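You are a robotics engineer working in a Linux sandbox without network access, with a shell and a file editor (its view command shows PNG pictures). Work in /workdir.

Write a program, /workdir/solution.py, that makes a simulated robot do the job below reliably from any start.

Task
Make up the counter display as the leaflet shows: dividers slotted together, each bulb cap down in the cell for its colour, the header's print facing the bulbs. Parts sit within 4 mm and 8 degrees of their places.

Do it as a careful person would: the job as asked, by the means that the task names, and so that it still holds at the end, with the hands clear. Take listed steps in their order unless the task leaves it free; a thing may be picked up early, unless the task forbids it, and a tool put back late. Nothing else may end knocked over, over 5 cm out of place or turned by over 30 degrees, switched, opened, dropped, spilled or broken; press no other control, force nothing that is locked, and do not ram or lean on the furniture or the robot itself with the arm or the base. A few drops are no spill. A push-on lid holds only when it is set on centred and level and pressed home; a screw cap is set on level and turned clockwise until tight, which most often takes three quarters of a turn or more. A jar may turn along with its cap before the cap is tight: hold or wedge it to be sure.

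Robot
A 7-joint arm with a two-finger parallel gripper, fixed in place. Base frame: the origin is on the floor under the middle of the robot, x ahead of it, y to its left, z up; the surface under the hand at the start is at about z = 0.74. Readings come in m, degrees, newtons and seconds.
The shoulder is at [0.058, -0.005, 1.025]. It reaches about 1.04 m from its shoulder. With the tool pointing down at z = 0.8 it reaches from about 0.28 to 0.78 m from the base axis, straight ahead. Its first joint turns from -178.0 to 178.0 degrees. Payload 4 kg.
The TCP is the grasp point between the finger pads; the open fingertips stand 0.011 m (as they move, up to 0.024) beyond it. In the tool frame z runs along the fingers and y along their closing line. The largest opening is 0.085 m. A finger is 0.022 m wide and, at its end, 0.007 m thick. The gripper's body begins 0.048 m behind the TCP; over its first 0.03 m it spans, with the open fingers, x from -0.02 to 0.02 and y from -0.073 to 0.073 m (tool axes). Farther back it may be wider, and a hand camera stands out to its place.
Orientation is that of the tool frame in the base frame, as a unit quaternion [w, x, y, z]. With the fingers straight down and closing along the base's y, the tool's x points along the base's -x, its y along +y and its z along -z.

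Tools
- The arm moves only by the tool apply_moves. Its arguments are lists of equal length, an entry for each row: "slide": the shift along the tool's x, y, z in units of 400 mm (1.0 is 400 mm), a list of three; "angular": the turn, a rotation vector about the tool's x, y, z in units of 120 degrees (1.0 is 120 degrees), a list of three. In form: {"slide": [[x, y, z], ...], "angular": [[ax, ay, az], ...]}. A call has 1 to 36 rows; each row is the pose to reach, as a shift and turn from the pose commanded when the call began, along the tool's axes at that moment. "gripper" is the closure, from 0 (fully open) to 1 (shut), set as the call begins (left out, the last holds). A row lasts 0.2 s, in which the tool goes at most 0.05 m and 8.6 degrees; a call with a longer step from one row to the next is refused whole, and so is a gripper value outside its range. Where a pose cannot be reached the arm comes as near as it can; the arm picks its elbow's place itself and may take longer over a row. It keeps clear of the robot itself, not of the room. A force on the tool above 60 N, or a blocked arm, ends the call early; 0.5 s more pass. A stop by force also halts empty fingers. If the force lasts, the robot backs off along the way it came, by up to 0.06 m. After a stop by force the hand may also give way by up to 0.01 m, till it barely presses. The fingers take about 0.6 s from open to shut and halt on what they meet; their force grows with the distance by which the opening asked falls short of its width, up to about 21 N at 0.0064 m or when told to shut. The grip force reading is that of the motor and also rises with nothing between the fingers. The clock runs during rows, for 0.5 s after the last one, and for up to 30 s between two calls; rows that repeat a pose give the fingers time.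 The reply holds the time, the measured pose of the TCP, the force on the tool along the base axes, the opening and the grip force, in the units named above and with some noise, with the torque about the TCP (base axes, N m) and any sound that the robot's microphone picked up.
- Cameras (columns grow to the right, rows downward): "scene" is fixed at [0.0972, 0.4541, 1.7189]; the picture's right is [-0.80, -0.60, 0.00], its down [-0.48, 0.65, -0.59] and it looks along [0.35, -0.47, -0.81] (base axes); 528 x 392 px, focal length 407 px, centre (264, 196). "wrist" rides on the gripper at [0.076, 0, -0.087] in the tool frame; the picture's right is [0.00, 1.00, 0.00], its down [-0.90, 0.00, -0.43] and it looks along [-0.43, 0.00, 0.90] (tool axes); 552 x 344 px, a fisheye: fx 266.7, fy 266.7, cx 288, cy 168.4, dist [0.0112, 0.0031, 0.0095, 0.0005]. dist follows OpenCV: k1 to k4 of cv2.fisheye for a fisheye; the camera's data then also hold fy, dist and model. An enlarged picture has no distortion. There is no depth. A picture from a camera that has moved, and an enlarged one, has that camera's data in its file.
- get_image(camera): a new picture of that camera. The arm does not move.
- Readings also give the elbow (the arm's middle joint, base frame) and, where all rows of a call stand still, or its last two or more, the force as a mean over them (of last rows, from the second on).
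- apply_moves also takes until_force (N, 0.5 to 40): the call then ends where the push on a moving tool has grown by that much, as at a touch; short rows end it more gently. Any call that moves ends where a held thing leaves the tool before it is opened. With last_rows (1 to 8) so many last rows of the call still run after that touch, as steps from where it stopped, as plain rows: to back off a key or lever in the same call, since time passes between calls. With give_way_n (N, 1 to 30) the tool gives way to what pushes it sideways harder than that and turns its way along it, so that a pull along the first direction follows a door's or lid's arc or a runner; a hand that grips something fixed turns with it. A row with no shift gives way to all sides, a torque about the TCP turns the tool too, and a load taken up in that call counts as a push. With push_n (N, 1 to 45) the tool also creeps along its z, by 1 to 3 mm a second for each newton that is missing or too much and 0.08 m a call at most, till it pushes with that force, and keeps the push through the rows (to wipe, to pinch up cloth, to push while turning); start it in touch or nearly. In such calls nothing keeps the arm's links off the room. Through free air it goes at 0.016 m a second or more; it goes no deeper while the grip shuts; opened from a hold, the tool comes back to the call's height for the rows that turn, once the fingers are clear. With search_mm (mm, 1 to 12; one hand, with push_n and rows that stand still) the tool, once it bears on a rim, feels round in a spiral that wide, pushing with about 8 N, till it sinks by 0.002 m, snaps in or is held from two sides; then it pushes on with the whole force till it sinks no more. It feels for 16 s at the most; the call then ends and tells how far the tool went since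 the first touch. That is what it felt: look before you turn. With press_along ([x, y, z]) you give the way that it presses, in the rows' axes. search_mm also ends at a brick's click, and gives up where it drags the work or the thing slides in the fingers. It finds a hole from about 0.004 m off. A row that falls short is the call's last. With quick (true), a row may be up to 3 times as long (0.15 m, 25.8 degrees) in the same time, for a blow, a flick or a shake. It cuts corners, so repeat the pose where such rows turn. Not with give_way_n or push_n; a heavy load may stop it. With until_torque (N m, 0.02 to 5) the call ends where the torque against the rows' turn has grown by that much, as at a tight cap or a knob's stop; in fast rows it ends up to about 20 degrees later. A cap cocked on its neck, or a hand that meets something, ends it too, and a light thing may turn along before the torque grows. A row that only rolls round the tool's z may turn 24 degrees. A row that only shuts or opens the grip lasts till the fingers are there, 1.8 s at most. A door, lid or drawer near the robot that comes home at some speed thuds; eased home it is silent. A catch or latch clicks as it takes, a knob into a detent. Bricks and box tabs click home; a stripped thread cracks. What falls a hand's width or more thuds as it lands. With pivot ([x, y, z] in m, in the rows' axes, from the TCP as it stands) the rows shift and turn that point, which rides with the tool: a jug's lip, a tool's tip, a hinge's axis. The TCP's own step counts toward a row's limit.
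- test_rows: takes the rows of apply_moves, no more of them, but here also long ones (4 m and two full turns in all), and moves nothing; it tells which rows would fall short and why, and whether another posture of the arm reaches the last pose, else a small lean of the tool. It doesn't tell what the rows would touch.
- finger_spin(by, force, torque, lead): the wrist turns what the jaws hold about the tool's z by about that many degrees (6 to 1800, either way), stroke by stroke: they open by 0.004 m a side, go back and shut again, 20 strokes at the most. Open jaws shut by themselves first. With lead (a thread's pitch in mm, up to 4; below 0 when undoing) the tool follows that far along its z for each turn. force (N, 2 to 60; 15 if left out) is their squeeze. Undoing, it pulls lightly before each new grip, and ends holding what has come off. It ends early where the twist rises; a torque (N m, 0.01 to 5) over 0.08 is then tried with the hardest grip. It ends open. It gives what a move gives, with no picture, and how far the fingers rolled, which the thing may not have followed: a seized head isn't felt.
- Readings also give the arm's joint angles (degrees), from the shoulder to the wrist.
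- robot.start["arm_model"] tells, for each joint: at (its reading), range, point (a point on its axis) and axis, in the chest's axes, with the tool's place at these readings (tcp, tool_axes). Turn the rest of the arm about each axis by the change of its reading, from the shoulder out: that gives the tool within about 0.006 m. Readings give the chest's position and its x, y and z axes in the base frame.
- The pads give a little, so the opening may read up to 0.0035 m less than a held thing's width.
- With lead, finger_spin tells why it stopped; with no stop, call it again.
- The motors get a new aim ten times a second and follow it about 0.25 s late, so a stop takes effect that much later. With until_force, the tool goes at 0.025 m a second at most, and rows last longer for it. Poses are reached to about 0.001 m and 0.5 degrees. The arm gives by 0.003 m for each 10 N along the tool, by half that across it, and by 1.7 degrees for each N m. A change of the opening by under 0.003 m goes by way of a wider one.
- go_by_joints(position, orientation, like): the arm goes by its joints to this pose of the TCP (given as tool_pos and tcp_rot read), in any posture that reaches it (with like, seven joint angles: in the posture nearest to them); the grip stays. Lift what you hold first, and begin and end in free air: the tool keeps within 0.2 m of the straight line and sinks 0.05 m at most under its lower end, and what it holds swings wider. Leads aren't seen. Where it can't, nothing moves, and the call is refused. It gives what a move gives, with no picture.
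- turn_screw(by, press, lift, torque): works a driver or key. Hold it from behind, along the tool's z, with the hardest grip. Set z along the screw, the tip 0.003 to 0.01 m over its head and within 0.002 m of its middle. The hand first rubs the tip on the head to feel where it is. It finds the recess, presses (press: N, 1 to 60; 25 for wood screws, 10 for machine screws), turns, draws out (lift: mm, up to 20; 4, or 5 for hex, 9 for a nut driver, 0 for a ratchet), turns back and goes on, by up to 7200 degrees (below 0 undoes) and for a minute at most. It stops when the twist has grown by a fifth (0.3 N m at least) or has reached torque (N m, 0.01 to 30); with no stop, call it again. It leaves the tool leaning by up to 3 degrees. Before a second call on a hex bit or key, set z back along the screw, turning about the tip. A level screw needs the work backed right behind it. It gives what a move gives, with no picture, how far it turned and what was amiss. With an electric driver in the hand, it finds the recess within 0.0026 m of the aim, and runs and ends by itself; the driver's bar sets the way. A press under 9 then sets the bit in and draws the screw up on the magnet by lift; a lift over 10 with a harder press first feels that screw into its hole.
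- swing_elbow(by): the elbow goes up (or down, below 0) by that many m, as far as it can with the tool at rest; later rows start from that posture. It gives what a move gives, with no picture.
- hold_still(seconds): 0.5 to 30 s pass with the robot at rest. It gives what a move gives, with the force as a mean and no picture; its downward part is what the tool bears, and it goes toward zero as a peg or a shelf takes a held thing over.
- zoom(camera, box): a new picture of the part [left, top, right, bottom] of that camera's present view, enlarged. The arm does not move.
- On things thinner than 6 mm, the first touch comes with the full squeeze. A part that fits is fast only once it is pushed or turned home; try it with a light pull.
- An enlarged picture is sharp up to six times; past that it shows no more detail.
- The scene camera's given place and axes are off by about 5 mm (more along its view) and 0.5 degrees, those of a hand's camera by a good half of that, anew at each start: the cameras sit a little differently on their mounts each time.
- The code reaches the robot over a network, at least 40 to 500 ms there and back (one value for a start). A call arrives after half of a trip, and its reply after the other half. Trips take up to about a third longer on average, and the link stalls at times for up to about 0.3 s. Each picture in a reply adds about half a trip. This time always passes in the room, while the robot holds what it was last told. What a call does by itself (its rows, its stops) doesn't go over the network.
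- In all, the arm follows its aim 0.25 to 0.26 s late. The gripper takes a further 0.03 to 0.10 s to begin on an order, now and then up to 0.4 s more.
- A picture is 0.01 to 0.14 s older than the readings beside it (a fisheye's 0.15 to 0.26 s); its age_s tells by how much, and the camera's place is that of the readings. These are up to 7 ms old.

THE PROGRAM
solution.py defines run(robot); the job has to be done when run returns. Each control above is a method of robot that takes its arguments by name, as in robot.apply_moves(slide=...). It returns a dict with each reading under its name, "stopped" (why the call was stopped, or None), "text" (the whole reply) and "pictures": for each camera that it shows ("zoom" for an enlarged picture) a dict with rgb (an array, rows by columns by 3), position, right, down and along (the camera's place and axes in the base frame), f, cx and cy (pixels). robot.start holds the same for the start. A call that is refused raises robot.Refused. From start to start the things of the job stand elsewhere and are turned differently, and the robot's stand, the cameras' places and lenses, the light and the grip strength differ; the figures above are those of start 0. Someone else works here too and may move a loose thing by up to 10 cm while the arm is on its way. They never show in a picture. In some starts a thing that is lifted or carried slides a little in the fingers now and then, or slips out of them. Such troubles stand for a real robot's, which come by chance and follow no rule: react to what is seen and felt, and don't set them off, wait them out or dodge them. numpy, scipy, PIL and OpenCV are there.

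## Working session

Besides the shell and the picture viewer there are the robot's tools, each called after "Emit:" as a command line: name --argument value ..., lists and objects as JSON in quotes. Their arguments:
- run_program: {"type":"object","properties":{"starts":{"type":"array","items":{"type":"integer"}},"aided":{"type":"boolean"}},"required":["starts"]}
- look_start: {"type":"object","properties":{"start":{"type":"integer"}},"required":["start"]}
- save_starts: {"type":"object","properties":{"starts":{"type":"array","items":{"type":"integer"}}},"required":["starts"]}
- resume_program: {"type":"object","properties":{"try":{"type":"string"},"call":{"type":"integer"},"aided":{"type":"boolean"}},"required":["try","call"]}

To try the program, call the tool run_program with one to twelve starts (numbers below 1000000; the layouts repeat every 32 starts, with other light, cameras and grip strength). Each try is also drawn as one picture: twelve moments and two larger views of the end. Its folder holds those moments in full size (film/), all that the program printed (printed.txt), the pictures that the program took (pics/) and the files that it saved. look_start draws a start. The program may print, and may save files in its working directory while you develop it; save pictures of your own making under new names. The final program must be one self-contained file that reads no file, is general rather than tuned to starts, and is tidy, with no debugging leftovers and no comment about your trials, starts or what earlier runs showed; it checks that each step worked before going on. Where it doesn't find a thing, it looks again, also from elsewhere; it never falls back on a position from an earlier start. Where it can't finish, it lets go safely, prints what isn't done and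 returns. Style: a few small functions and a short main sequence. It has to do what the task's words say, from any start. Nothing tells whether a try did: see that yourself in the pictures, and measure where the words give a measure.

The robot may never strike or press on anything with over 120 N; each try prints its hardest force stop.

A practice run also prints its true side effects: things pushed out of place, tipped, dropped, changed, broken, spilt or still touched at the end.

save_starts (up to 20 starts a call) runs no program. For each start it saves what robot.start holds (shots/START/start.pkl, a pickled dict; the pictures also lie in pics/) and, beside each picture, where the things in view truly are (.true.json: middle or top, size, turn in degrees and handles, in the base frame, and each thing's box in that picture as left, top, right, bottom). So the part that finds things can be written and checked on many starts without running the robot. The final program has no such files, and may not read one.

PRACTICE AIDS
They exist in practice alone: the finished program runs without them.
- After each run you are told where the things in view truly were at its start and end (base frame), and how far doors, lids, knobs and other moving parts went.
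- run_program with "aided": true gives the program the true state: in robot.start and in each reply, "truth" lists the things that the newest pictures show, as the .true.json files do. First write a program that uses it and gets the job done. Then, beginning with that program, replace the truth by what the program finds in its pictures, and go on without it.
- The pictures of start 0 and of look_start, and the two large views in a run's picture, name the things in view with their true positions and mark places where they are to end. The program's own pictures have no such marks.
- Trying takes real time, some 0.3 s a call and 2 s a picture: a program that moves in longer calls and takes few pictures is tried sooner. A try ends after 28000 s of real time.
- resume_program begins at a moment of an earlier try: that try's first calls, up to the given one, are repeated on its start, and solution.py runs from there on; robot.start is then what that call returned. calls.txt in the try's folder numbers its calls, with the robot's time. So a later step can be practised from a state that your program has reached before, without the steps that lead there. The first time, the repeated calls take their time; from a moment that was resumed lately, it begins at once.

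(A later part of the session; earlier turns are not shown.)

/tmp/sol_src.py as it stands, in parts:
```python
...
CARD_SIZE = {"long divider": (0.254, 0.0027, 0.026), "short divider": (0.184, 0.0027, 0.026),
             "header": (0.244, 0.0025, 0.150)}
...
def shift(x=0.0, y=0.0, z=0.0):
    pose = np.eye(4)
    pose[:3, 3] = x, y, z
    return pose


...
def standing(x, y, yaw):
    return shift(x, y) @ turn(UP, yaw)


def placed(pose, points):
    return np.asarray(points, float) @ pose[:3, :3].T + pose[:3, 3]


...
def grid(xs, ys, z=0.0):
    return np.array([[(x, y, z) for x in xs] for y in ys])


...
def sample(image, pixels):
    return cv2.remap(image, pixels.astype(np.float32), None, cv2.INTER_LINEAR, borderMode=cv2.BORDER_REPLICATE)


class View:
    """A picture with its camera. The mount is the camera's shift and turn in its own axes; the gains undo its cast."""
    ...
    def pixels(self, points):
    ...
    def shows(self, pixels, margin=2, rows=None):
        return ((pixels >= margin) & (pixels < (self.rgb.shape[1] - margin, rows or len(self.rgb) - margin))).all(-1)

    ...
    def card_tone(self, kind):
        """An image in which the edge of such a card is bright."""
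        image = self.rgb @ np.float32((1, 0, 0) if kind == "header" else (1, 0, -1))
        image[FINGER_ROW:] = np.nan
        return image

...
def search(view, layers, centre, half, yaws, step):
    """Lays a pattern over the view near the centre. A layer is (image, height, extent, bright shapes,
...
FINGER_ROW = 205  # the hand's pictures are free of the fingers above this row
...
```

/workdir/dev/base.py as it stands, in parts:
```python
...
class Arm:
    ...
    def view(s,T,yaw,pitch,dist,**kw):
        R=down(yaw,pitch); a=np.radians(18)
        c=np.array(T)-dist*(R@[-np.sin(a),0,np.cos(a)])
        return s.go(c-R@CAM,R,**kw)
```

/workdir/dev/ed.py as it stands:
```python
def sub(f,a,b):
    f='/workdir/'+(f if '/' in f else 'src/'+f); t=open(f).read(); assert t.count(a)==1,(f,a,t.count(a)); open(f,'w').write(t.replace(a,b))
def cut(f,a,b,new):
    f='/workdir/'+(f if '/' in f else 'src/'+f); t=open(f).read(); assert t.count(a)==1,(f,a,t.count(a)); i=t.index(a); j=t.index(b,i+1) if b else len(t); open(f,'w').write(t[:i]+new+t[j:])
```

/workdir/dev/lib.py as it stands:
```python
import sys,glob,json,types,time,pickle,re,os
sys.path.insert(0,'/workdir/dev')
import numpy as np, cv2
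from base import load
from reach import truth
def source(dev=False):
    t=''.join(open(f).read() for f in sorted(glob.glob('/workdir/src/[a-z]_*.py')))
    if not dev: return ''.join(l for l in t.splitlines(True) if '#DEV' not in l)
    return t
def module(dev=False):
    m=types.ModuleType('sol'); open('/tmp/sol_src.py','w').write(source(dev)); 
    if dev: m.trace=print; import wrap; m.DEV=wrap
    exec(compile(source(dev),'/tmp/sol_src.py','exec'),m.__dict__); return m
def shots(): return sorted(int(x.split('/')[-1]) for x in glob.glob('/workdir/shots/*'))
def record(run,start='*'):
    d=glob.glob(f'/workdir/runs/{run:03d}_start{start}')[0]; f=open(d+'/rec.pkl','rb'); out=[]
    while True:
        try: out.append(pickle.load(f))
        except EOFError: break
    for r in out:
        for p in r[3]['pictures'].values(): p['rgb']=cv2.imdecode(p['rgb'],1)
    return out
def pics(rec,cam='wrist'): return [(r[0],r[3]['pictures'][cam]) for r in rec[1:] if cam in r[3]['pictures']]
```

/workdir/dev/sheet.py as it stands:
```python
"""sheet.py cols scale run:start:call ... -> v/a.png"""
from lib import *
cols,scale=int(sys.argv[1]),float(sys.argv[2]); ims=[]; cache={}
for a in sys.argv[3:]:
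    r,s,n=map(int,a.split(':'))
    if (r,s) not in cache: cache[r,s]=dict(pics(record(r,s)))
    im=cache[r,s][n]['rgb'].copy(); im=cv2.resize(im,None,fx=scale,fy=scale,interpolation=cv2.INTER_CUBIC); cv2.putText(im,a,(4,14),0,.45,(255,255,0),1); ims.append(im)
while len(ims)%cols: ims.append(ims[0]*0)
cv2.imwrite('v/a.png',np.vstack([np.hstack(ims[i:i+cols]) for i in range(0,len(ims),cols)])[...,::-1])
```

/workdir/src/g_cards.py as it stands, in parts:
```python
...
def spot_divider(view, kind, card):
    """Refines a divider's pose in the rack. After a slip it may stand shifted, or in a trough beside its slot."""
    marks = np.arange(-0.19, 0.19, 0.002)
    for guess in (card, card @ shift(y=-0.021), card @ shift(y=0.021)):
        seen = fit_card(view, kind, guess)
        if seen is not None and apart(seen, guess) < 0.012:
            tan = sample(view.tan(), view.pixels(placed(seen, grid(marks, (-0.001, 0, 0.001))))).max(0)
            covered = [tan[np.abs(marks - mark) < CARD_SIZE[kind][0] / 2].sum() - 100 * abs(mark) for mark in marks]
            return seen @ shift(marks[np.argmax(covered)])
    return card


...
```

```bash
cd /workdir; cat src/d_find.py
```

```text
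# ---------------------------------------------------------------- finding things

TRAY_OUTLINE = np.concatenate([strokes(box(-TRAY_SIDE, TRAY_SIDE, TRAY_FRONT, TRAY_BACK, RIM), 24)] + [
    strokes((cell + ring(HOLE_RADIUS / np.cos(np.pi / 12), 12) + FLOOR * UP)[::-1], 1) for cell in CELLS])
TRAY_OUTLINE[48:72, :, 2] = BACK_RIM
OUTLINE_PART = np.repeat(range(5), [24, 24, 24, 24, 12 * len(CELLS)])  # front, right, back and left rim, holes
END_BLUR = 0.001  # how much shorter a card looks at each end, for its cut corners
LIMB = 0.7  # pixels by which a globe's shaded rim makes it look smaller
NECK, CAP, BESIDE_CAP = (np.array([(0, y, -z) for y in across for z in down]) / 1000 for across, down in (
    (range(-9, 10, 3), (24, 26)), (range(-12, 13, 2), range(31, 44, 2)), ((-16, 16), range(25, 50, 2))))


def search_tray(view, centre, half, yaws, step, filled=0):
    """Finds the tray by its outline and its holes or, once cells are filled, its dividers."""
    face, around, outline = (box(-x, x, -y, y) for x, y in ((0.124, 0.093), (0.145, 0.114), (0.131, 0.1)))
    if filled:
        strips = ([box(x - 0.003, x + 0.003, -0.09, 0.09) for x in NOTCHES["long divider"]] +
                  [box(-0.12, 0.12, y - 0.003, y + 0.003) for y in NOTCHES["short divider"]])
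        rim, inside = 1 - view.table(), (view.tan(), FLOOR + 0.02, face, strips, [])
    else:
        rim, inside = view.pale(), (view.pale(), FLOOR, face, [face], [cell + ring(HOLE_RADIUS, 12) for cell in CELLS])
    return search(view, [(rim, RIM, around, [outline], []), inside, inside], centre, half, yaws, step)


def search_rack(view, slots, centre, half, yaws, step):
    """Finds the rack by the dividers that are still in the given slots."""
    strips = [box(-CARD_SIZE[RACK_SLOTS[y]][0] / 2, CARD_SIZE[RACK_SLOTS[y]][0] / 2, y - 0.004, y + 0.004)
              for y in slots]
    extent = box(-0.14, 0.14, min(slots) - 0.025, max(slots) + 0.025)
    return search(view, [(view.tan(), RACK_FOOT + 0.022, extent, strips, [])], centre, half, yaws, step)


def print_share(view, header):
    """How much of the header's face shows the print's blue, if it stands so."""
    face = placed(header @ turn(X, 90), grid(np.arange(-0.115, 0.12, 0.01), np.arange(-0.104, 0, 0.01)))
    return sample(view.tinted(235, 30, 0.15, 0.08), view.pixels(face)).mean()


def search_header(view, centre, yaws):
    """Finds the rack by the header's white top edge."""
    y = LAST_SLOT
    edge = (view.pale(), RACK_FOOT + CARD_SIZE["header"][2], box(-0.135, 0.135, -0.008, 0.008),
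            [box(-0.122, 0.122, -0.001, 0.001)], [])
    return [(score, pose @ shift(y=-y)) for score, pose in search(view, [edge], centre, 0.13, yaws, 0.0015)]


def search_strip(view, kind, centre, half, yaws):
    """Finds a divider that lies on its face, on the table or higher up. Returns (contrast, pose of its middle)."""
    x, _, y = np.divide(CARD_SIZE[kind], 2)
    shapes = box(-x - 0.02, x + 0.02, -y - 0.005, y + 0.005), [box(-x, x, -y, y)], []
    found = [(score, shift(z=z) @ pose) for z in TABLE + np.array([0.002, 0.018, 0.034, 0.05])
             for score, pose in search(view, [(view.tan_face(), z, *shapes)], centre, half, yaws, 0.002)]
    return max(found, key=lambda entry: entry[0], default=(0, None))


def clear_strokes(view, tray, filled):
    """The strokes of the tray's outline to go by: not the holes of filled cells, nor the rim of a pale wall
    that is seen from outside, nor the back rim from right above, where a held header would hide it."""
    x, y, _ = placed(inv(tray), view.origin)
    walls = [True, x < TRAY_SIDE, y < HEADER_SLOT - 0.012, x > -TRAY_SIDE]
    return np.r_[np.repeat(walls, 24), np.repeat(np.arange(len(CELLS)) >= filled, 12)]


def fit_tray(views, tray, mount, filled=0, slack=0.0, reaches=(6, 3, 2)):
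    """Refines the tray's pose and, given slack, the camera's mount. The pose is None unless the holes and
    each wall's rim were found where the pictures should show them."""
    chosen = [clear_strokes(view, tray, filled) for view in views]

    def model(x):
        outline = placed(tray @ standing(*x[:3]), TRAY_OUTLINE)
        return [view.remount(mount + x[3:]).pixels(outline[some]) for view, some in zip(views, chosen)]

    spread = np.r_[0.01, 0.01, 5, np.repeat([0.004, 0.4], 3) * slack]
    x, found = fit([view.pale() * view.uncovered() for view in views], model, spread, reaches)
    shown = np.concatenate([np.isfinite(sample(view.uncovered(), marks)).all(1) & view.shows(marks[:, 0])
                            for view, marks in zip(views, model(x))])
    parts = np.concatenate([OUTLINE_PART[some] for some in chosen])
    hits, seen = np.bincount(parts, found & shown), np.bincount(parts, shown)
    trace('   tray fit', x[:3], hits, seen) #DEV
    sure = hits.sum() > 30 and (hits > 0.4 * seen - 3).all()
    return tray @ standing(*x[:3]) if sure else None, mount + x[3:]


def colour_gains(views, tray):
    """Gains that give the empty tray's floor its true tint, from the parts of it that are not overexposed."""
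    floor = grid(np.linspace(-0.12, 0.12, 61), np.linspace(-0.09, 0.09, 46), FLOOR)
    colours = np.concatenate([sample(view.rgb, view.pixels(placed(tray, floor))).reshape(-1, 3) for view in views])
    colours = colours[colours.max(1) < 0.97] + 1e-3
    return TRAY_TINT / np.median(colours / colours[:, 1:2], 0)


def fit_card(view, kind, card, spread=(0.01, 3)):
    """Refines a card's place across its length, and its yaw, by its top edge; None if the edge is not there."""
    length, thickness, _ = CARD_SIZE[kind]
    sides = strokes(box(-length / 2, length / 2, -thickness / 2, thickness / 2), 40).reshape(4, 40, 2, 3)
    across = placed(inv(card), view.origin)[1]
    outline = np.concatenate([sides[i] for i, sign in ((0, -1), (2, 1)) if kind == "header" or sign * across < 0.012])
    x, found = fit([view.card_tone(kind)], lambda x: [view.pixels(placed(card @ standing(0, *x), outline))],
                   np.array(spread), (12, 5, 2))
    shown = view.shows(view.pixels(placed(card @ standing(0, *x), outline[:, 0])), 2, FINGER_ROW - 5)
    trace('   card fit', x, found.sum(), shown.sum()) #DEV
    return card @ standing(0, *x) if found.sum() > max(8, 0.42 * shown.sum()) else None


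def fit_ends(view, kind, card):
    """Refines a card's place along its length by where its edge stops; None if neither end stands out."""
    length, _, height = CARD_SIZE[kind]
    image, offsets, found = view.card_tone(kind), np.arange(-0.045, 0.045, 0.00025), []
    for sign in (1, -1):
        beyond = sign * placed(inv(card), view.origin)[0] > length / 2
        line = np.outer(length / 2 + offsets, sign * X) - (height - CHAMFER if beyond else CHAMFER) * UP
        pixels = view.pixels(placed(card, line))
        shown = view.shows(pixels, 2, FINGER_ROW - 2)
        if shown.sum() < 60 or (beyond and kind == "header"):
            continue
        tones, places = sample(image, pixels[None, shown])[0], offsets[shown]
        inside, outside = np.median(tones[:30]), 0.0
        for _ in range(2):
            excess = np.minimum(tones, inside) - (inside + outside) / 2
            end = places[np.cumsum(np.minimum(excess, 2 * excess)).argmax()]
            outside = np.interp(end + 0.003, places, tones)
        trace('   end', sign, beyond, round(end * 1000, 1), inside, outside) #DEV
        if inside > 0.1 and outside < 0.4 * inside and places[20] < end < places[-1] - 0.003:
            found.append(sign * (end + END_BLUR))
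    return card @ shift(np.mean(found)) if found and np.ptp(found) < 0.005 else None


def fit_strip(view, kind, strip):
    """Refines a lying divider's pose and turns it so that y points to its top edge. One that leans on something
    looks narrower. None unless both long edges and the notches were found."""
    length, _, height = CARD_SIZE[kind]
    image, outline = view.card_tone(kind), strokes(box(-length / 2, length / 2, -height / 2, height / 2), 24)

    def model(x):
        return [view.pixels(placed(strip @ shift(*x[:3]) @ turn((0, *x[3:5])), outline * (1, 1 + x[5], 1)))]

    x, found = fit([image], model, np.array([0.01, 0.01, 0.02, 3, 3, 0.04]), (12, 5, 2))
    strip = strip @ shift(*x[:3]) @ turn((0, *x[3:5]))
    near_notch = grid(np.arange(-0.007, 0.0071, 0.0005), np.arange(0.003, 0.0101, 0.001))
    dips = [sum(np.ptp(sample(image, view.pixels(placed(strip, near_notch * (1, side, 1) + notch * X))).mean(0))
                for notch in NOTCHES[kind]) for side in (1, -1)]
    trace('   strip fit', x, found.reshape(4, -1).mean(1), dips) #DEV
    edges = found.reshape(4, -1)[::2].mean(1)
    if not (edges.min() > 0.65 and -0.5 < x[5] < 0.2 and max(dips) > max(0.12, 4 * min(dips))):
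        return None
    return strip if (dips[0] > dips[1]) == (kind == "long divider") else strip @ turn(UP, 180)


def read_plan(view):
    """The colours of the leaflet's plan, row by row from the back, and the leaflet's pose; None if not seen."""
    colours, spots = [], []
    for colour, hue in HUES.items():
        mask = view.tinted(*hue, 0.35, 0.3).astype(np.uint8)
        _, _, stats, centres = cv2.connectedComponentsWithStats(mask, connectivity=4)
        for (_, _, width, height, area), centre in zip(stats[1:], centres[1:]):
            if 20 < area < 900 and area > 0.55 * width * height:
                colours.append(colour)
                spots.append(centre)
    spots = np.reshape(spots, (-1, 2))
    plan = placed(shift(z=PLAN_HEIGHT) @ turn(X, 90 - LEAFLET_LEAN), np.array(CELLS) / CELL * PLAN_PITCH)
    for left, right in itertools.permutations(view.at_height(spots, plan[0, 2]), 2):
        leaflet = standing(*(left + right)[:2] / 2, bearing(right - left)) @ shift(y=-plan[0, 1])
        if abs(norm(right - left) - 3 * PLAN_PITCH) < 0.005 and placed(inv(leaflet), SHOULDER)[1] < 0:
            expected = view.pixels(placed(leaflet, plan))
            misses = norm(expected[:, None] - spots, axis=-1)
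            reading = [colours[i] for i in misses.argmin(1)]
            if misses.min(1).max() < 0.22 * norm(expected[1] - expected[0]):
                return reading, leaflet
    return None


def fit_globe(view, colour, centre, spread=(0.01, 0.01, 0.03), reach=0.4):
    """Refines a globe's place by its outline, sought within reach radii. Also tells which share of it was found."""
    def model(x):
        sight = centre + x - view.origin
        right = unit(np.cross(view.axes[1], sight))
        radius = GLOBE - LIMB * norm(sight) / view.picture["f"]
        circle = strokes(ring(radius, 48), 1) @ np.array([right, np.cross(right, unit(sight)), sight])
        return [view.pixels(view.origin + circle + sight * np.sqrt(max(0.0, 1 - (GLOBE / norm(sight)) ** 2)))]

    size = GLOBE / norm(centre - view.origin) * view.picture["f"]
    x, found = fit([view.rgb @ np.float32(CONTRASTS[colour])], model, np.array(spread), (size * reach, size / 6, 2))
    return centre + x, found.mean()


def spot_bulbs(view):
    """The bulbs that a picture from the hand shows, as (colour, middle of the globe)."""
    step, bulbs = 0.003, []
    for colour, hue in HUES.items():
        plan, places = view.from_above(view.tinted(*hue), view.origin, 0.45, TABLE + 0.04, step)
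        inner, outer = (cv2.GaussianBlur(plan, (0, 0), sigma / step) for sigma in (0.013, 0.035))
        score = inner - outer
        for place in places[(score > 0.2) & (score == cv2.dilate(score, np.ones((11, 11))))]:
            centre, found = fit_globe(view, colour, place)
            if found > 0.6 and 0.01 < centre[2] - TABLE < 0.085 and all(norm(centre - c) > GLOBE for _, c in bulbs):
                bulbs.append((colour, centre))
    return bulbs


def find_cap(view, colour, centre, tilt):
    """The pose that fits best for a bulb with this tilt, and how well these show past the globe: its colour on
    the neck, less that beside the cap; the cap; the table beside the cap."""
    poses = np.array([shift(*centre) @ turn(UP, heading) @ turn(Y, -tilt) for heading in range(360)])

    def share(image, part):
        points = np.array([placed(pose, part) for pose in poses])
        shown = norm(np.cross(unit(points - view.origin), centre - view.origin), axis=-1) > GLOBE + 0.001
        return (sample(image, view.pixels(points)) * shown).sum(1) / np.maximum(shown.sum(1), 10)

    tint, table = view.tinted(*HUES[colour]), view.table()
    shares = np.c_[share(tint, NECK) - share(tint, BESIDE_CAP), share(1 - table, CAP), share(table, BESIDE_CAP)]
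    best = shares.sum(1).argmax()
    return poses[best], shares[best]


def fit_bulb(view, colour, centre):
    """A bulb's pose and tilt from a close look. It lies, leans, or stands on the table or in the stock's pad."""
    centre, _ = fit_globe(view, colour, centre)
    pixel = view.pixels(centre)
    if centre[2] < TABLE + GLOBE + 0.008:
        return find_cap(view, colour, view.at_height(pixel, TABLE + GLOBE), LYING)[0], LYING
    on_table = sample(view.table(), view.pixels(centre * [1, 1, 0] + FLOOR * UP + ring(0.028, 36))[None]).mean() > 0.05
    for tilt in (LYING, LEANING):
        pose, (neck, cap, beside) = find_cap(view, colour, centre, tilt)
        trace('   cap', tilt, round(centre[2], 4), on_table, neck.round(2), cap.round(2), beside.round(2)) #DEV
        if neck > 0.5 or (on_table and cap + beside > 1.8):
            return shift(z=0.003) @ pose, LEANING
    feet = [TABLE] if on_table else [SEAT, FLOOR]
    return shift(*view.at_height(pixel, STEM + min(feet, key=lambda z: abs(z + STEM - centre[2])))), 0


def globe_lean(view, colour, centre):
    """How far to the side of its place the globe of a bulb in a cell is; None if it is not there."""
    seen, _ = fit_globe(view, colour, centre, (0.005, 0.005, 0.005))
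    seen, found = fit_globe(view, colour, seen, (0.003, 0.003, 0.003))
    return (view.at_height(view.pixels(seen), centre[2] + 0.0015) - centre) * [1, 1, 0] if found > 0.35 else None


def globe_miss(view, colour, centre, reach=0.4):
    """How far a globe is from where it is expected, across the line of sight; None if it is not there."""
    seen, found = fit_globe(view, colour, centre, (0.005, 0.005, 0.005), reach)
    sight = unit(seen - view.origin)
    trace('   globe', found) #DEV
    return view.origin + sight * (sight @ (centre - view.origin)) - centre if found > 0.35 else None
```

```bash
cd /workdir; python dev/sheet.py 3 1.0 44:120:16 44:134:16 44:136:31 47:190:16 48:142:16 49:164:32; OMP_NUM_THREADS=1 python dev/t_spotdiv.py | tail -40
```

```text
('44:120:16', False, 0, 0, 1, array([ -0.5,   0.2, -18.3,  -0.3]))
('44:134:16', False, 0, 0, 2, array([ -1.2,   0.1, -40.2,  -0.2]))
('44:136:31', False, 0, 2, 2, array([ 0.4,  0.1, 19.7, -2.3]))
('47:190:16', False, 0, 0, 1, array([ -0.7,   0.5, -10.3,  -0.3]))
('48:142:16', False, 0, 0, 2, array([ -1.5,  -0.3, -15. ,   1. ]))
('48:143:79', False, 0, 4, 2, array([ 1.4, -0.5, -4.2, -4.1]))
('48:151:92', False, 0, 1, -2, array([3. , 0. , 4.7, 4.6]))
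('49:164:32', False, 0, 0, 0, array([-0.3,  0.5, 17.8,  1.8]))
('57:1024:120', False, 0, 4, 3, array([ 1. , -0.4,  8.8, 30.8]))
('57:1025:35', False, 8, -24, -27, array([  2.7,   0.8, -10.6,  29.5]))
('57:1025:49', False, 8, -24, -27, array([  2.9,   0.9, -12.2,  29.8]))
('57:1025:63', False, 8, -25, -28, array([  2.7,   0.9, -10.8,  29.2]))
('57:1025:77', False, 8, -23, -26, array([  2.8,   0.9, -11.7,  28.3]))
('57:1025:91', False, 8, -25, -28, array([  2.7,   0.9, -14.3,  29.8]))
('57:1025:105', False, 8, -25, -28, array([  2.8,   0.9, -13. ,  29. ]))
('57:1025:119', False, 8, -25, -27, array([  2.6,   0.9, -12.9,  27.1]))
('57:1028:248', False, 0, -1, -2, array([ 1.1, -0.6,  8.9,  8.9]))
('57:1030:87', False, 6, -10, -13, array([ 3.4,  0.9, 23.9, 42. ]))
('57:1030:106', False, 6, -7, -1, array([-6.6, -1.8, -5.8, 40.3]))
('57:1030:109', False, 6, -11, -13, array([ 1.9,  0.4,  7.8, 41.9]))
('57:1030:128', False, 6, -9, -3, array([ -6.5,  -1.6, -20.5,  41.5]))
('57:1030:131', False, 6, -10, -12, array([ 1.8,  0.4, -6.5, 41.6]))
('58:1030:34', False, 0, 1, 0, array([ 0.9, -0.2, 16.6, 24.6]))
('59:1006:37', False, 0, -23, -22, array([-0.8, -0.1,  7.4,  7.4]))
('59:1006:57', False, 0, -22, -23, array([ 0.8, -0.1,  6.9,  6.9]))
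('59:1006:78', False, 0, -24, -25, array([ 1.2, -0.2,  8.2,  8.2]))
('59:1006:99', False, 0, -23, -23, array([0.6, 0.3, 7.8, 7.9]))
('59:1006:120', False, 0, -20, -21, array([ 0.8, -0.2,  6.7,  6.6]))
('59:1006:141', False, 0, -24, -25, array([0.4, 0.3, 7.4, 7.4]))
('59:1006:162', False, 0, -21, -20, array([-0.8, -0.4,  9.5,  9.5]))
('59:1033:144', False, 0, -2, -4, array([ 1.9, -0.1,  6.8,  6.7]))
('59:1033:180', False, 0, -3, -5, array([ 2.3, -0.4,  6.2,  6.2]))
('59:1034:35', False, 0, -3, -5, array([1.9, 0.1, 4.5, 4.5]))
('59:1034:126', False, 0, 2, 1, array([1.7, 0.3, 4.3, 4.3]))
('59:1034:162', False, 0, -1, -3, array([ 2. , -0.5,  4.8,  4.8]))
('60:1006:37', False, 0, -24, -23, array([-1.1,  0. , 12.3, 12.3]))
('60:1009:34', False, 0, -1, -3, array([ 1. ,  0.2, 10.6, 10.5]))
('60:1009:118', False, 0, 3, 1, array([ 2. , -0.6,  5.8,  7.8]))
('60:1016:32', False, 0, -19, -20, array([ 0.7, -0.4, 16.9, 16.9]))
('60:1016:52', False, 0, -25, -26, array([ 0.9, -0.3,  5.6, 29.6]))
```

View /workdir/v/a.png

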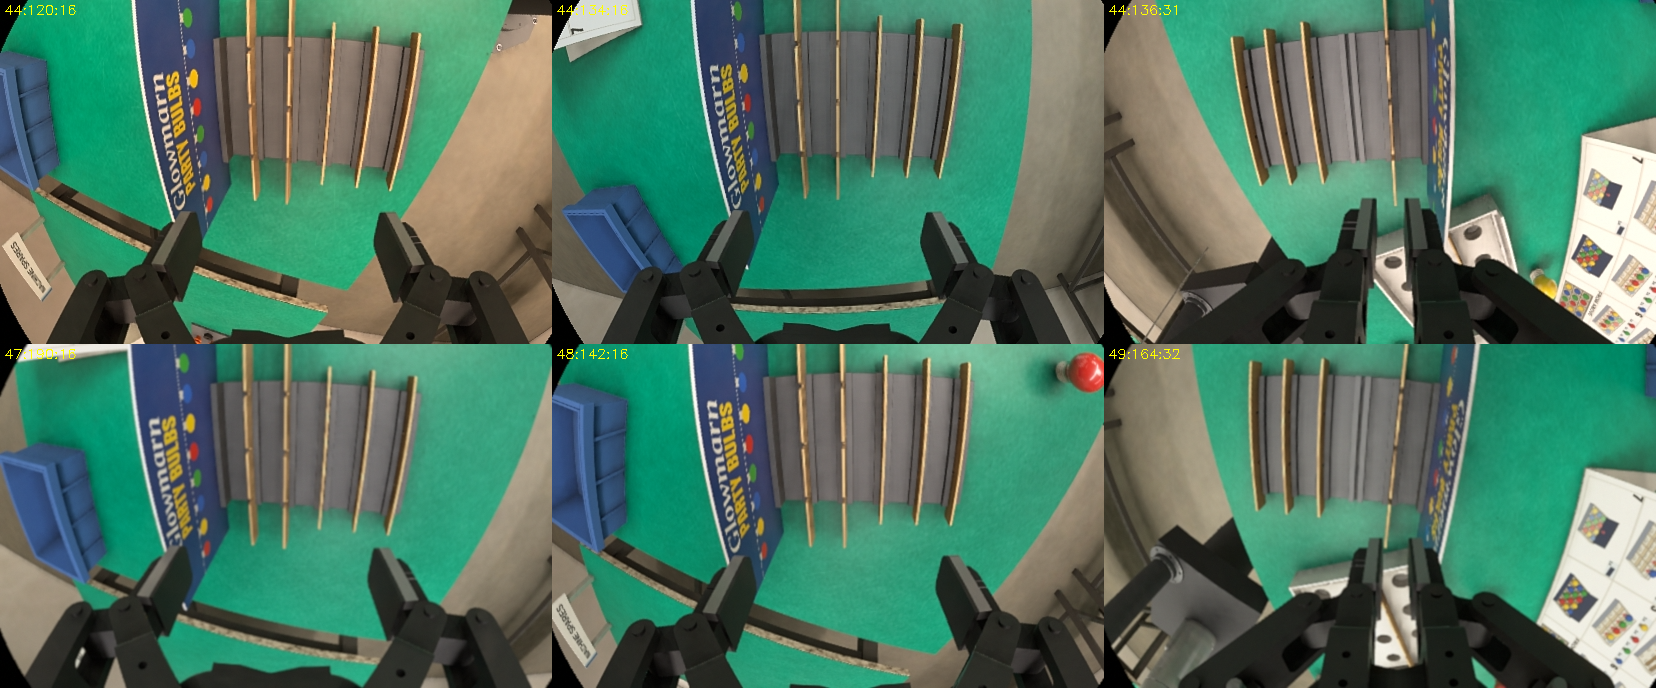

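```bash
cd /workdir; python - <<'E'
import sys; sys.path.insert(0,'dev')
from ed import *
sub('g_cards.py','''            tan = sample(view.tan(), view.pixels(placed(seen, grid(marks, (-0.001, 0, 0.001))))).max(0)
            covered''','''            pixels = view.pixels(placed(seen, grid(marks, (-0.001, 0, 0.001))))
            tan = (sample(view.tan(), pixels).max(0).clip(0, 0.5) - 0.25) * 4 * view.shows(pixels[1], 2, FINGER_ROW)
            covered''')
E
cat dev/ed.py; grep -n "FINGER_ROW =" src/*.py; OMP_NUM_THREADS=1 python dev/t_spotdiv.py | tail -40
```

```text
def sub(f,a,b):
    f='/workdir/'+(f if '/' in f else 'src/'+f); t=open(f).read(); assert t.count(a)==1,(f,a,t.count(a)); open(f,'w').write(t.replace(a,b))
def cut(f,a,b,new):
    f='/workdir/'+(f if '/' in f else 'src/'+f); t=open(f).read(); assert t.count(a)==1,(f,a,t.count(a)); i=t.index(a); j=t.index(b,i+1) if b else len(t); open(f,'w').write(t[:i]+new+t[j:])
src/c_arm.py:10:FINGER_ROW = 205  # the hand's pictures are free of the fingers above this row
('57:1030:106', False, 6, -7, -1, array([-6.6, -1.8,  0.2, 40.3]))
('57:1030:109', False, 6, -11, -13, array([ 1.9,  0.4, -4.2, 41.9]))
('57:1030:128', False, 6, -9, -3, array([ -6.5,  -1.6, -14.5,  41.5]))
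('57:1030:131', False, 6, -10, -12, array([ 1.8,  0.4, -6.5, 41.6]))
('58:1030:16', False, 0, 0, 1, array([ -0.2,  -0.1, -52.2,  -0.2]))
('58:1030:49', False, 0, 0, 1, array([-1.4,  0. , 48.3,  0.3]))
('58:1030:225', False, 0, 1, 0, array([ 1.3, -0.2,  7.9, -2.1]))
('59:1006:37', False, 0, -23, -21, array([ -0.8,  -0.1, -30.6,   7.4]))
('59:1006:57', False, 0, -22, -22, array([ 0.8, -0.1, 66.9,  6.9]))
('59:1006:78', False, 0, -24, -25, array([ 1.2, -0.2, 68.2,  8.2]))
('59:1006:99', False, 0, -23, -23, array([ 0.6,  0.3, 69.8,  7.9]))
('59:1006:120', False, 0, -20, -22, array([ 0.8, -0.2, 66.7,  6.6]))
('59:1006:141', False, 0, -24, -25, array([ 0.4,  0.3, 67.4,  7.4]))
('59:1006:162', False, 0, -21, -21, array([-0.8, -0.4, 67.5,  9.5]))
('59:1029:49', False, 0, -1, 0, array([-1.2, -0. , 22.5,  0.5]))
('59:1031:156', False, 0, 4, 2, array([ 1.4,  0.4, 18.1,  0.1]))
('59:1031:190', False, 0, 4, 2, array([ 1.8,  0.3, 24.7, -1.3]))
('59:1032:16', False, 0, 1, 0, array([  1.3,   0.3, -26.7,  -0.7]))
('59:1032:71', False, 0, 0, -2, array([  1.8,   0.3, -35.7,   0.3]))
('59:1033:16', False, 0, 0, 1, array([  0.3,  -0.4, -47.6,   0.4]))
('59:1033:144', False, 0, -2, -4, array([ 1.9, -0.1,  6.8,  6.7]))
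('59:1033:161', False, 0, 0, -1, array([ 0.5, -0.4, 22.9,  0.9]))
('59:1033:180', False, 0, -3, -5, array([ 2.3, -0.4,  6.2,  6.2]))
('59:1034:16', False, 0, 0, 1, array([-0.8, -0.5, -7.6,  0.4]))
('59:1034:35', False, 0, -3, -5, array([  1.9,   0.1, -41.5,   4.5]))
('59:1034:126', False, 0, 2, 1, array([  1.7,   0.3, -19.7,   4.3]))
('59:1034:144', False, 0, 2, 1, array([ 1.2, -0.4, 24. ,  0. ]))
('59:1034:162', False, 0, -1, -3, array([ 2. , -0.5,  4.8,  4.8]))
('60:1006:37', False, 0, -24, -22, array([ -1.1,   0. , -33.7,  12.3]))
('60:1006:219', False, 0, 2, 3, array([-0.4, -0.5, 23.1, -0.9]))
('60:1009:16', False, 0, 0, 0, array([-0.3, -0.5, 28. ,  0. ]))
('60:1009:34', False, 0, -1, -3, array([ 1. ,  0.2, 10.6, 10.5]))
('60:1009:49', False, 0, -1, -1, array([-0.8, -0.6, 30.8,  0.8]))
('60:1009:100', False, 0, 0, 1, array([-0.6, -0.5, 17. , -1. ]))
('60:1010:16', False, 0, 0, -1, array([  1.5,  -0.1, -19.6,   0.4]))
('60:1016:16', False, 0, 0, 0, array([ 0.2,  0.3, -6.3, -0.3]))
('60:1016:32', False, 0, -19, -20, array([ 0.7, -0.4, 16.9, 16.9]))
('60:1016:52', False, 0, -25, -26, array([ 0.9, -0.3,  5.6, 29.6]))
('60:1025:67', False, 0, 2, 2, array([-0.5, -0.6,  4.5,  0.5]))
('60:1032:68', False, 0, -1, -2, array([  1. ,   0.4, -44.6,  -0.6]))
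```

```bash
cd /workdir; cat > dev/t_prof.py <<'E'
from lib import *
m=module()
import sys
rows=[]
for a in sys.argv[1:]:
    r,s,n=map(int,a.split(':'))
    d=glob.glob(f'/workdir/runs/{r:03d}_start{s}/log.txt')[0]; L=open(d).read()
    k=re.search(r'TRAY \[.*?\] \S+ \[(.*?)\](?: \[(.*?)\])?',L); mount,gains=np.array(k[1].split(),float),np.array(k[2].split(),float)
    R={x[0]:x for x in record(r,s)}; q=R[n][3]; T=q['truth']; v=m.View(q['pictures']['wrist'],mount,gains)
    D=[t for t in T if t['name']=='long divider' and t['centre'][2]<0.77]
    for t in D[:1]:
        c=m.standing(*t['centre'][:2],t['yaw'])@m.shift(z=t['centre'][2]+0.013)
        marks=np.arange(-0.19,0.19,0.006); px=v.pixels(m.placed(c,m.grid(marks,(-0.001,0,0.001))))
        print(a,t['centre'])
        print(' tan ',' '.join(f'{x*9:2.0f}' for x in m.sample(v.tan(),px).max(0)))
        print(' tone',' '.join(f'{x*20:2.0f}' for x in m.sample(v.card_tone('d'),px).max(0)))
        print(' show',' '.join(f'{x:2.0f}' for x in v.shows(px[1],2,m.FINGER_ROW)))
E
python dev/t_prof.py 58:1030:16 59:1033:16 59:1032:16 44:134:16 60:1009:16
```

```text
58:1030:16 [0.081, 0.699, 0.761]
 tan   0  0  0  0  0  0  0  0  0  0  0  0  0  0  0  0  0  0  0  0  8  9  9  8  9  9  9  9  9  9  8  9  9  9  8  1  3  9  9  9  9  8  9  9  8  0  0  0  0  0  0  0  0  0  0  0  0  0  0  0  0  0  0  0
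 tone nan nan nan nan nan nan nan nan nan nan -7 -0  2  3  4  4  4  4  4  5  4  6  5  5  6  6  5  6  5  5  4  5  5  5  5  4  3  5  6  5  5  5  5  6  5  5  5  4  4  4  4  3  2  1 -0 -1 -2 -3 -4 -4 -4 -4 -4 -4
 show  0  0  0  0  0  0  0  0  0  1  1  1  1  1  1  1  1  1  1  1  1  1  1  1  1  1  1  1  1  1  1  1  1  1  1  1  1  1  1  1  1  1  1  1  1  1  1  1  1  0  0  0  0  0  0  0  0  0  0  0  0  0  0  0
59:1033:16 [0.229, 0.643, 0.761]
 tan   0  0  0  0  0  0  0  0  0  0  0  0  0  0  0  0  0  0  0  6  9  9  9  9  9  9  9  9  9  9  9  9  9  9  9  9  9  9  9  9  9  9  9  9  9  6  0  3  0  0  0  0  0  0  0  0  0  0  0  0  0  0  0  0
 tone nan nan nan nan nan nan nan nan nan nan nan  1  2  3  3  3  3  4  4  4  4  4  5  5  5  5  5  5  5  5  5  4  4  5  5  5  6  6  6  5  6  5  4  6  5  5  4  4  4  4  4  4  3  2  1 -1 -2 -3 -3 -3 -3 -3 -3 -3
 show  0  0  0  0  0  0  0  0  0  0  0  1  1  1  1  1  1  1  1  1  1  1  1  1  1  1  1  1  1  1  1  1  1  1  1  1  1  1  1  1  1  1  1  1  1  1  1  1  1  1  0  0  0  0  0  0  0  0  0  0  0  0  0  0
59:1032:16 [0.51, 0.446, 0.761]
 tan   0  0  0  0  0  0  0  0  0  0  0  0  0  0  5  3  9  9  9  9  9  9  9  9  9  9  9  9  9  9  9  9  9  9  9  9  9  9  9  9  9  9  9  9  9  9  9  9  9  9  7  9  9  0  0  0  0  0  0  0  0  0  0  0
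 tone nan nan nan nan nan nan nan nan nan -5 -5  1  4  5  4  4  5  5  4  5  5  5  4  6  5  5  5  6  6  5  6  5  3  6  6  6  6  6  6  6  6  6  4  6  5  6  6  6  5  5  5  5  5  1 -3 -3 -3 -3 -3 -3 -3 -3 -3 -3
 show  0  0  0  0  0  0  0  0  1  1  1  1  1  1  1  1  1  1  1  1  1  1  1  1  1  1  1  1  1  1  1  1  1  1  1  1  1  1  1  1  1  1  1  1  1  1  1  1  1  1  1  0  0  0  0  0  0  0  0  0  0  0  0  0
44:134:16 [0.081, 0.699, 0.761]
 tan   0  0  0  0  0  0  0  0  0  0  0  0  0  0  0  0  3  8  9  9  9  9  9  9  9  9  9  9  9  9  9  9  9  9  9  9  9  9  9  9  9  9  9  9  9  9  9  9  9  9  9  9  9  9  9  9  9  9  9  9  9  9  9  9
 tone nan nan nan nan nan nan nan nan nan nan -5  0  2  3  3  3  4  4  4  4  4  4  5  5  5  5  5  5  5  5  5  5  4  5  5  5  6  6  5  5  5  5  5  5  5  5  5  5  5  5  5  5  5  5  5  5  5  5  5  5  5  5  5  5
 show  0  0  0  0  0  0  0  0  0  0  1  1  1  1  1  1  1  1  1  1  1  1  1  1  1  1  1  1  1  1  1  1  1  1  1  1  1  1  1  1  1  1  1  1  1  1  1  1  1  0  0  0  0  0  0  0  0  0  0  0  0  0  0  0
60:1009:16 [0.431, 0.294, 0.761]
 tan   0  0  0  0  0  0  0  0  0  0  0  0  0  1  7  9  9  9  9  9  9  9  9  9  9  9  9  9  9  9  9  9  9  9  9  9  9  9  9  9  9  9  9  9  9  9  9  9  9  0  0  0  0  0  0  0  0  0  0  0  0  0  0  0
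 tone -4 -4 -4 -3 -3 -3 -3 -3 -3 -3 -2 -1  2  5  5  6  6  6  6  6  6  5  5  6  6  6  6  6  6  6  5  5  4  6  5  5  5  5  5  6  5  5  3  5  5  4  5  5  5  5  4  4 nan nan nan nan nan nan nan nan nan nan nan nan
 show  0  0  0  0  0  0  0  0  0  0  0  0  0  0  1  1  1  1  1  1  1  1  1  1  1  1  1  1  1  1  1  1  1  1  1  1  1  1  1  1  1  1  1  1  1  1  1  1  1  1  1  1  1  0  0  0  0  0  0  0  0  0  0  0
```

```bash
cd /workdir; python - <<'E'
import sys; sys.path.insert(0,'dev')
from ed import *
cut('g_cards.py','''            tan = (sample(view.tan()''','''            return seen @ shift(marks''','''            tone = np.nan_to_num(sample(view.card_tone(kind), pixels).max(0) - 0.03) * view.shows(pixels[1])
            covered = [np.clip(20 * tone, -1, 1)[np.abs(marks - mark) < CARD_SIZE[kind][0] / 2].sum() - 100 * abs(mark)
                       for mark in marks]
''')
E
OMP_NUM_THREADS=1 python dev/t_spotdiv.py | tail -60
```

```text
433 392 unrefined 0 err mean [ 0.2791 -0.064   0.338   0.1423] sd [0.944  0.3417 2.8166 3.5283] max [ 3.1  1.2 19.1 30.8]
along unrefined 170
('44:133:31', False, 0, 1, 2, array([-0.4,  1.2, 14.3, -1.7]))
('44:135:32', False, 0, 0, 0, array([-0.9,  0.1, 11.5,  1.5]))
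('45:160:33', False, 0, 0, 0, array([-0. ,  0. , 17.9, -0.1]))
('45:162:33', False, 0, -1, -1, array([ 0. , -0.1, -6.4, -0.4]))
('46:160:34', False, 0, -1, -1, array([ 0.2,  0. , 11.7,  1.7]))
('46:162:31', False, 0, 1, 1, array([ 0. , -0.1, -4.2, -2.2]))
('48:153:32', False, 0, 0, -1, array([ 0.1, -0.1, 19.1,  1.1]))
('49:159:32', False, 0, 0, -1, array([ 1. ,  0.2, 14.4,  0.4]))
('49:165:33', False, 0, -1, 0, array([-0.5, -0.4, 10.1,  0.1]))
('50:192:33', False, 0, -1, -1, array([ 0.1,  0.3,  5.9, -0.1]))
('50:197:33', False, 0, -1, 0, array([-0.6, -0.5, 18.1,  0.1]))
('50:199:33', False, 0, 0, -2, array([ 1.4,  0.2, 14.3,  0.3]))
('57:1025:35', False, 8, -24, -26, array([ 2.7,  0.8, -4.6, 29.5]))
('57:1025:49', False, 8, -24, -27, array([ 2.9,  0.9, -4.2, 29.8]))
('57:1025:63', False, 8, -25, -28, array([ 2.7,  0.9, -4.8, 29.2]))
('57:1025:91', False, 8, -25, -28, array([ 2.7,  0.9, -4.3, 29.8]))
('57:1025:119', False, 8, -25, -27, array([ 2.6,  0.9, -4.9, 27.1]))
('57:1030:68', False, 0, -1, 0, array([-1.1, -0. , -8.1, -0.1]))
('57:1030:106', False, 6, -7, -1, array([-6.6, -1.8,  2.2, 40.3]))
('57:1030:128', False, 6, -9, -3, array([-6.5, -1.6,  1.5, 41.5]))
('58:1030:16', False, 0, 0, 0, array([-0.2, -0.1, -4.2, -0.2]))
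('59:1006:37', False, 0, -23, -22, array([-0.8, -0.1, -4.6,  7.4]))
('59:1006:57', False, 0, -22, -23, array([ 0.8, -0.1,  6.9,  6.9]))
('59:1006:78', False, 0, -24, -25, array([ 1.2, -0.2,  8.2,  8.2]))
('59:1006:99', False, 0, -23, -23, array([0.6, 0.3, 7.8, 7.9]))
('59:1006:120', False, 0, -20, -21, array([ 0.8, -0.2,  6.7,  6.6]))
('59:1006:141', False, 0, -24, -25, array([0.4, 0.3, 7.4, 7.4]))
('59:1029:49', False, 0, -1, 0, array([-1.2, -0. , 14.5,  0.5]))
('59:1032:71', False, 0, 0, -1, array([ 1.8,  0.3, -5.7,  0.3]))
('59:1034:35', False, 0, -3, -5, array([1.9, 0.1, 4.5, 4.5]))
('60:1009:49', False, 0, -1, 0, array([-0.8, -0.6,  4.8,  0.8]))
('60:1032:68', False, 0, -1, -2, array([ 1. ,  0.4, -4.6, -0.6]))
```

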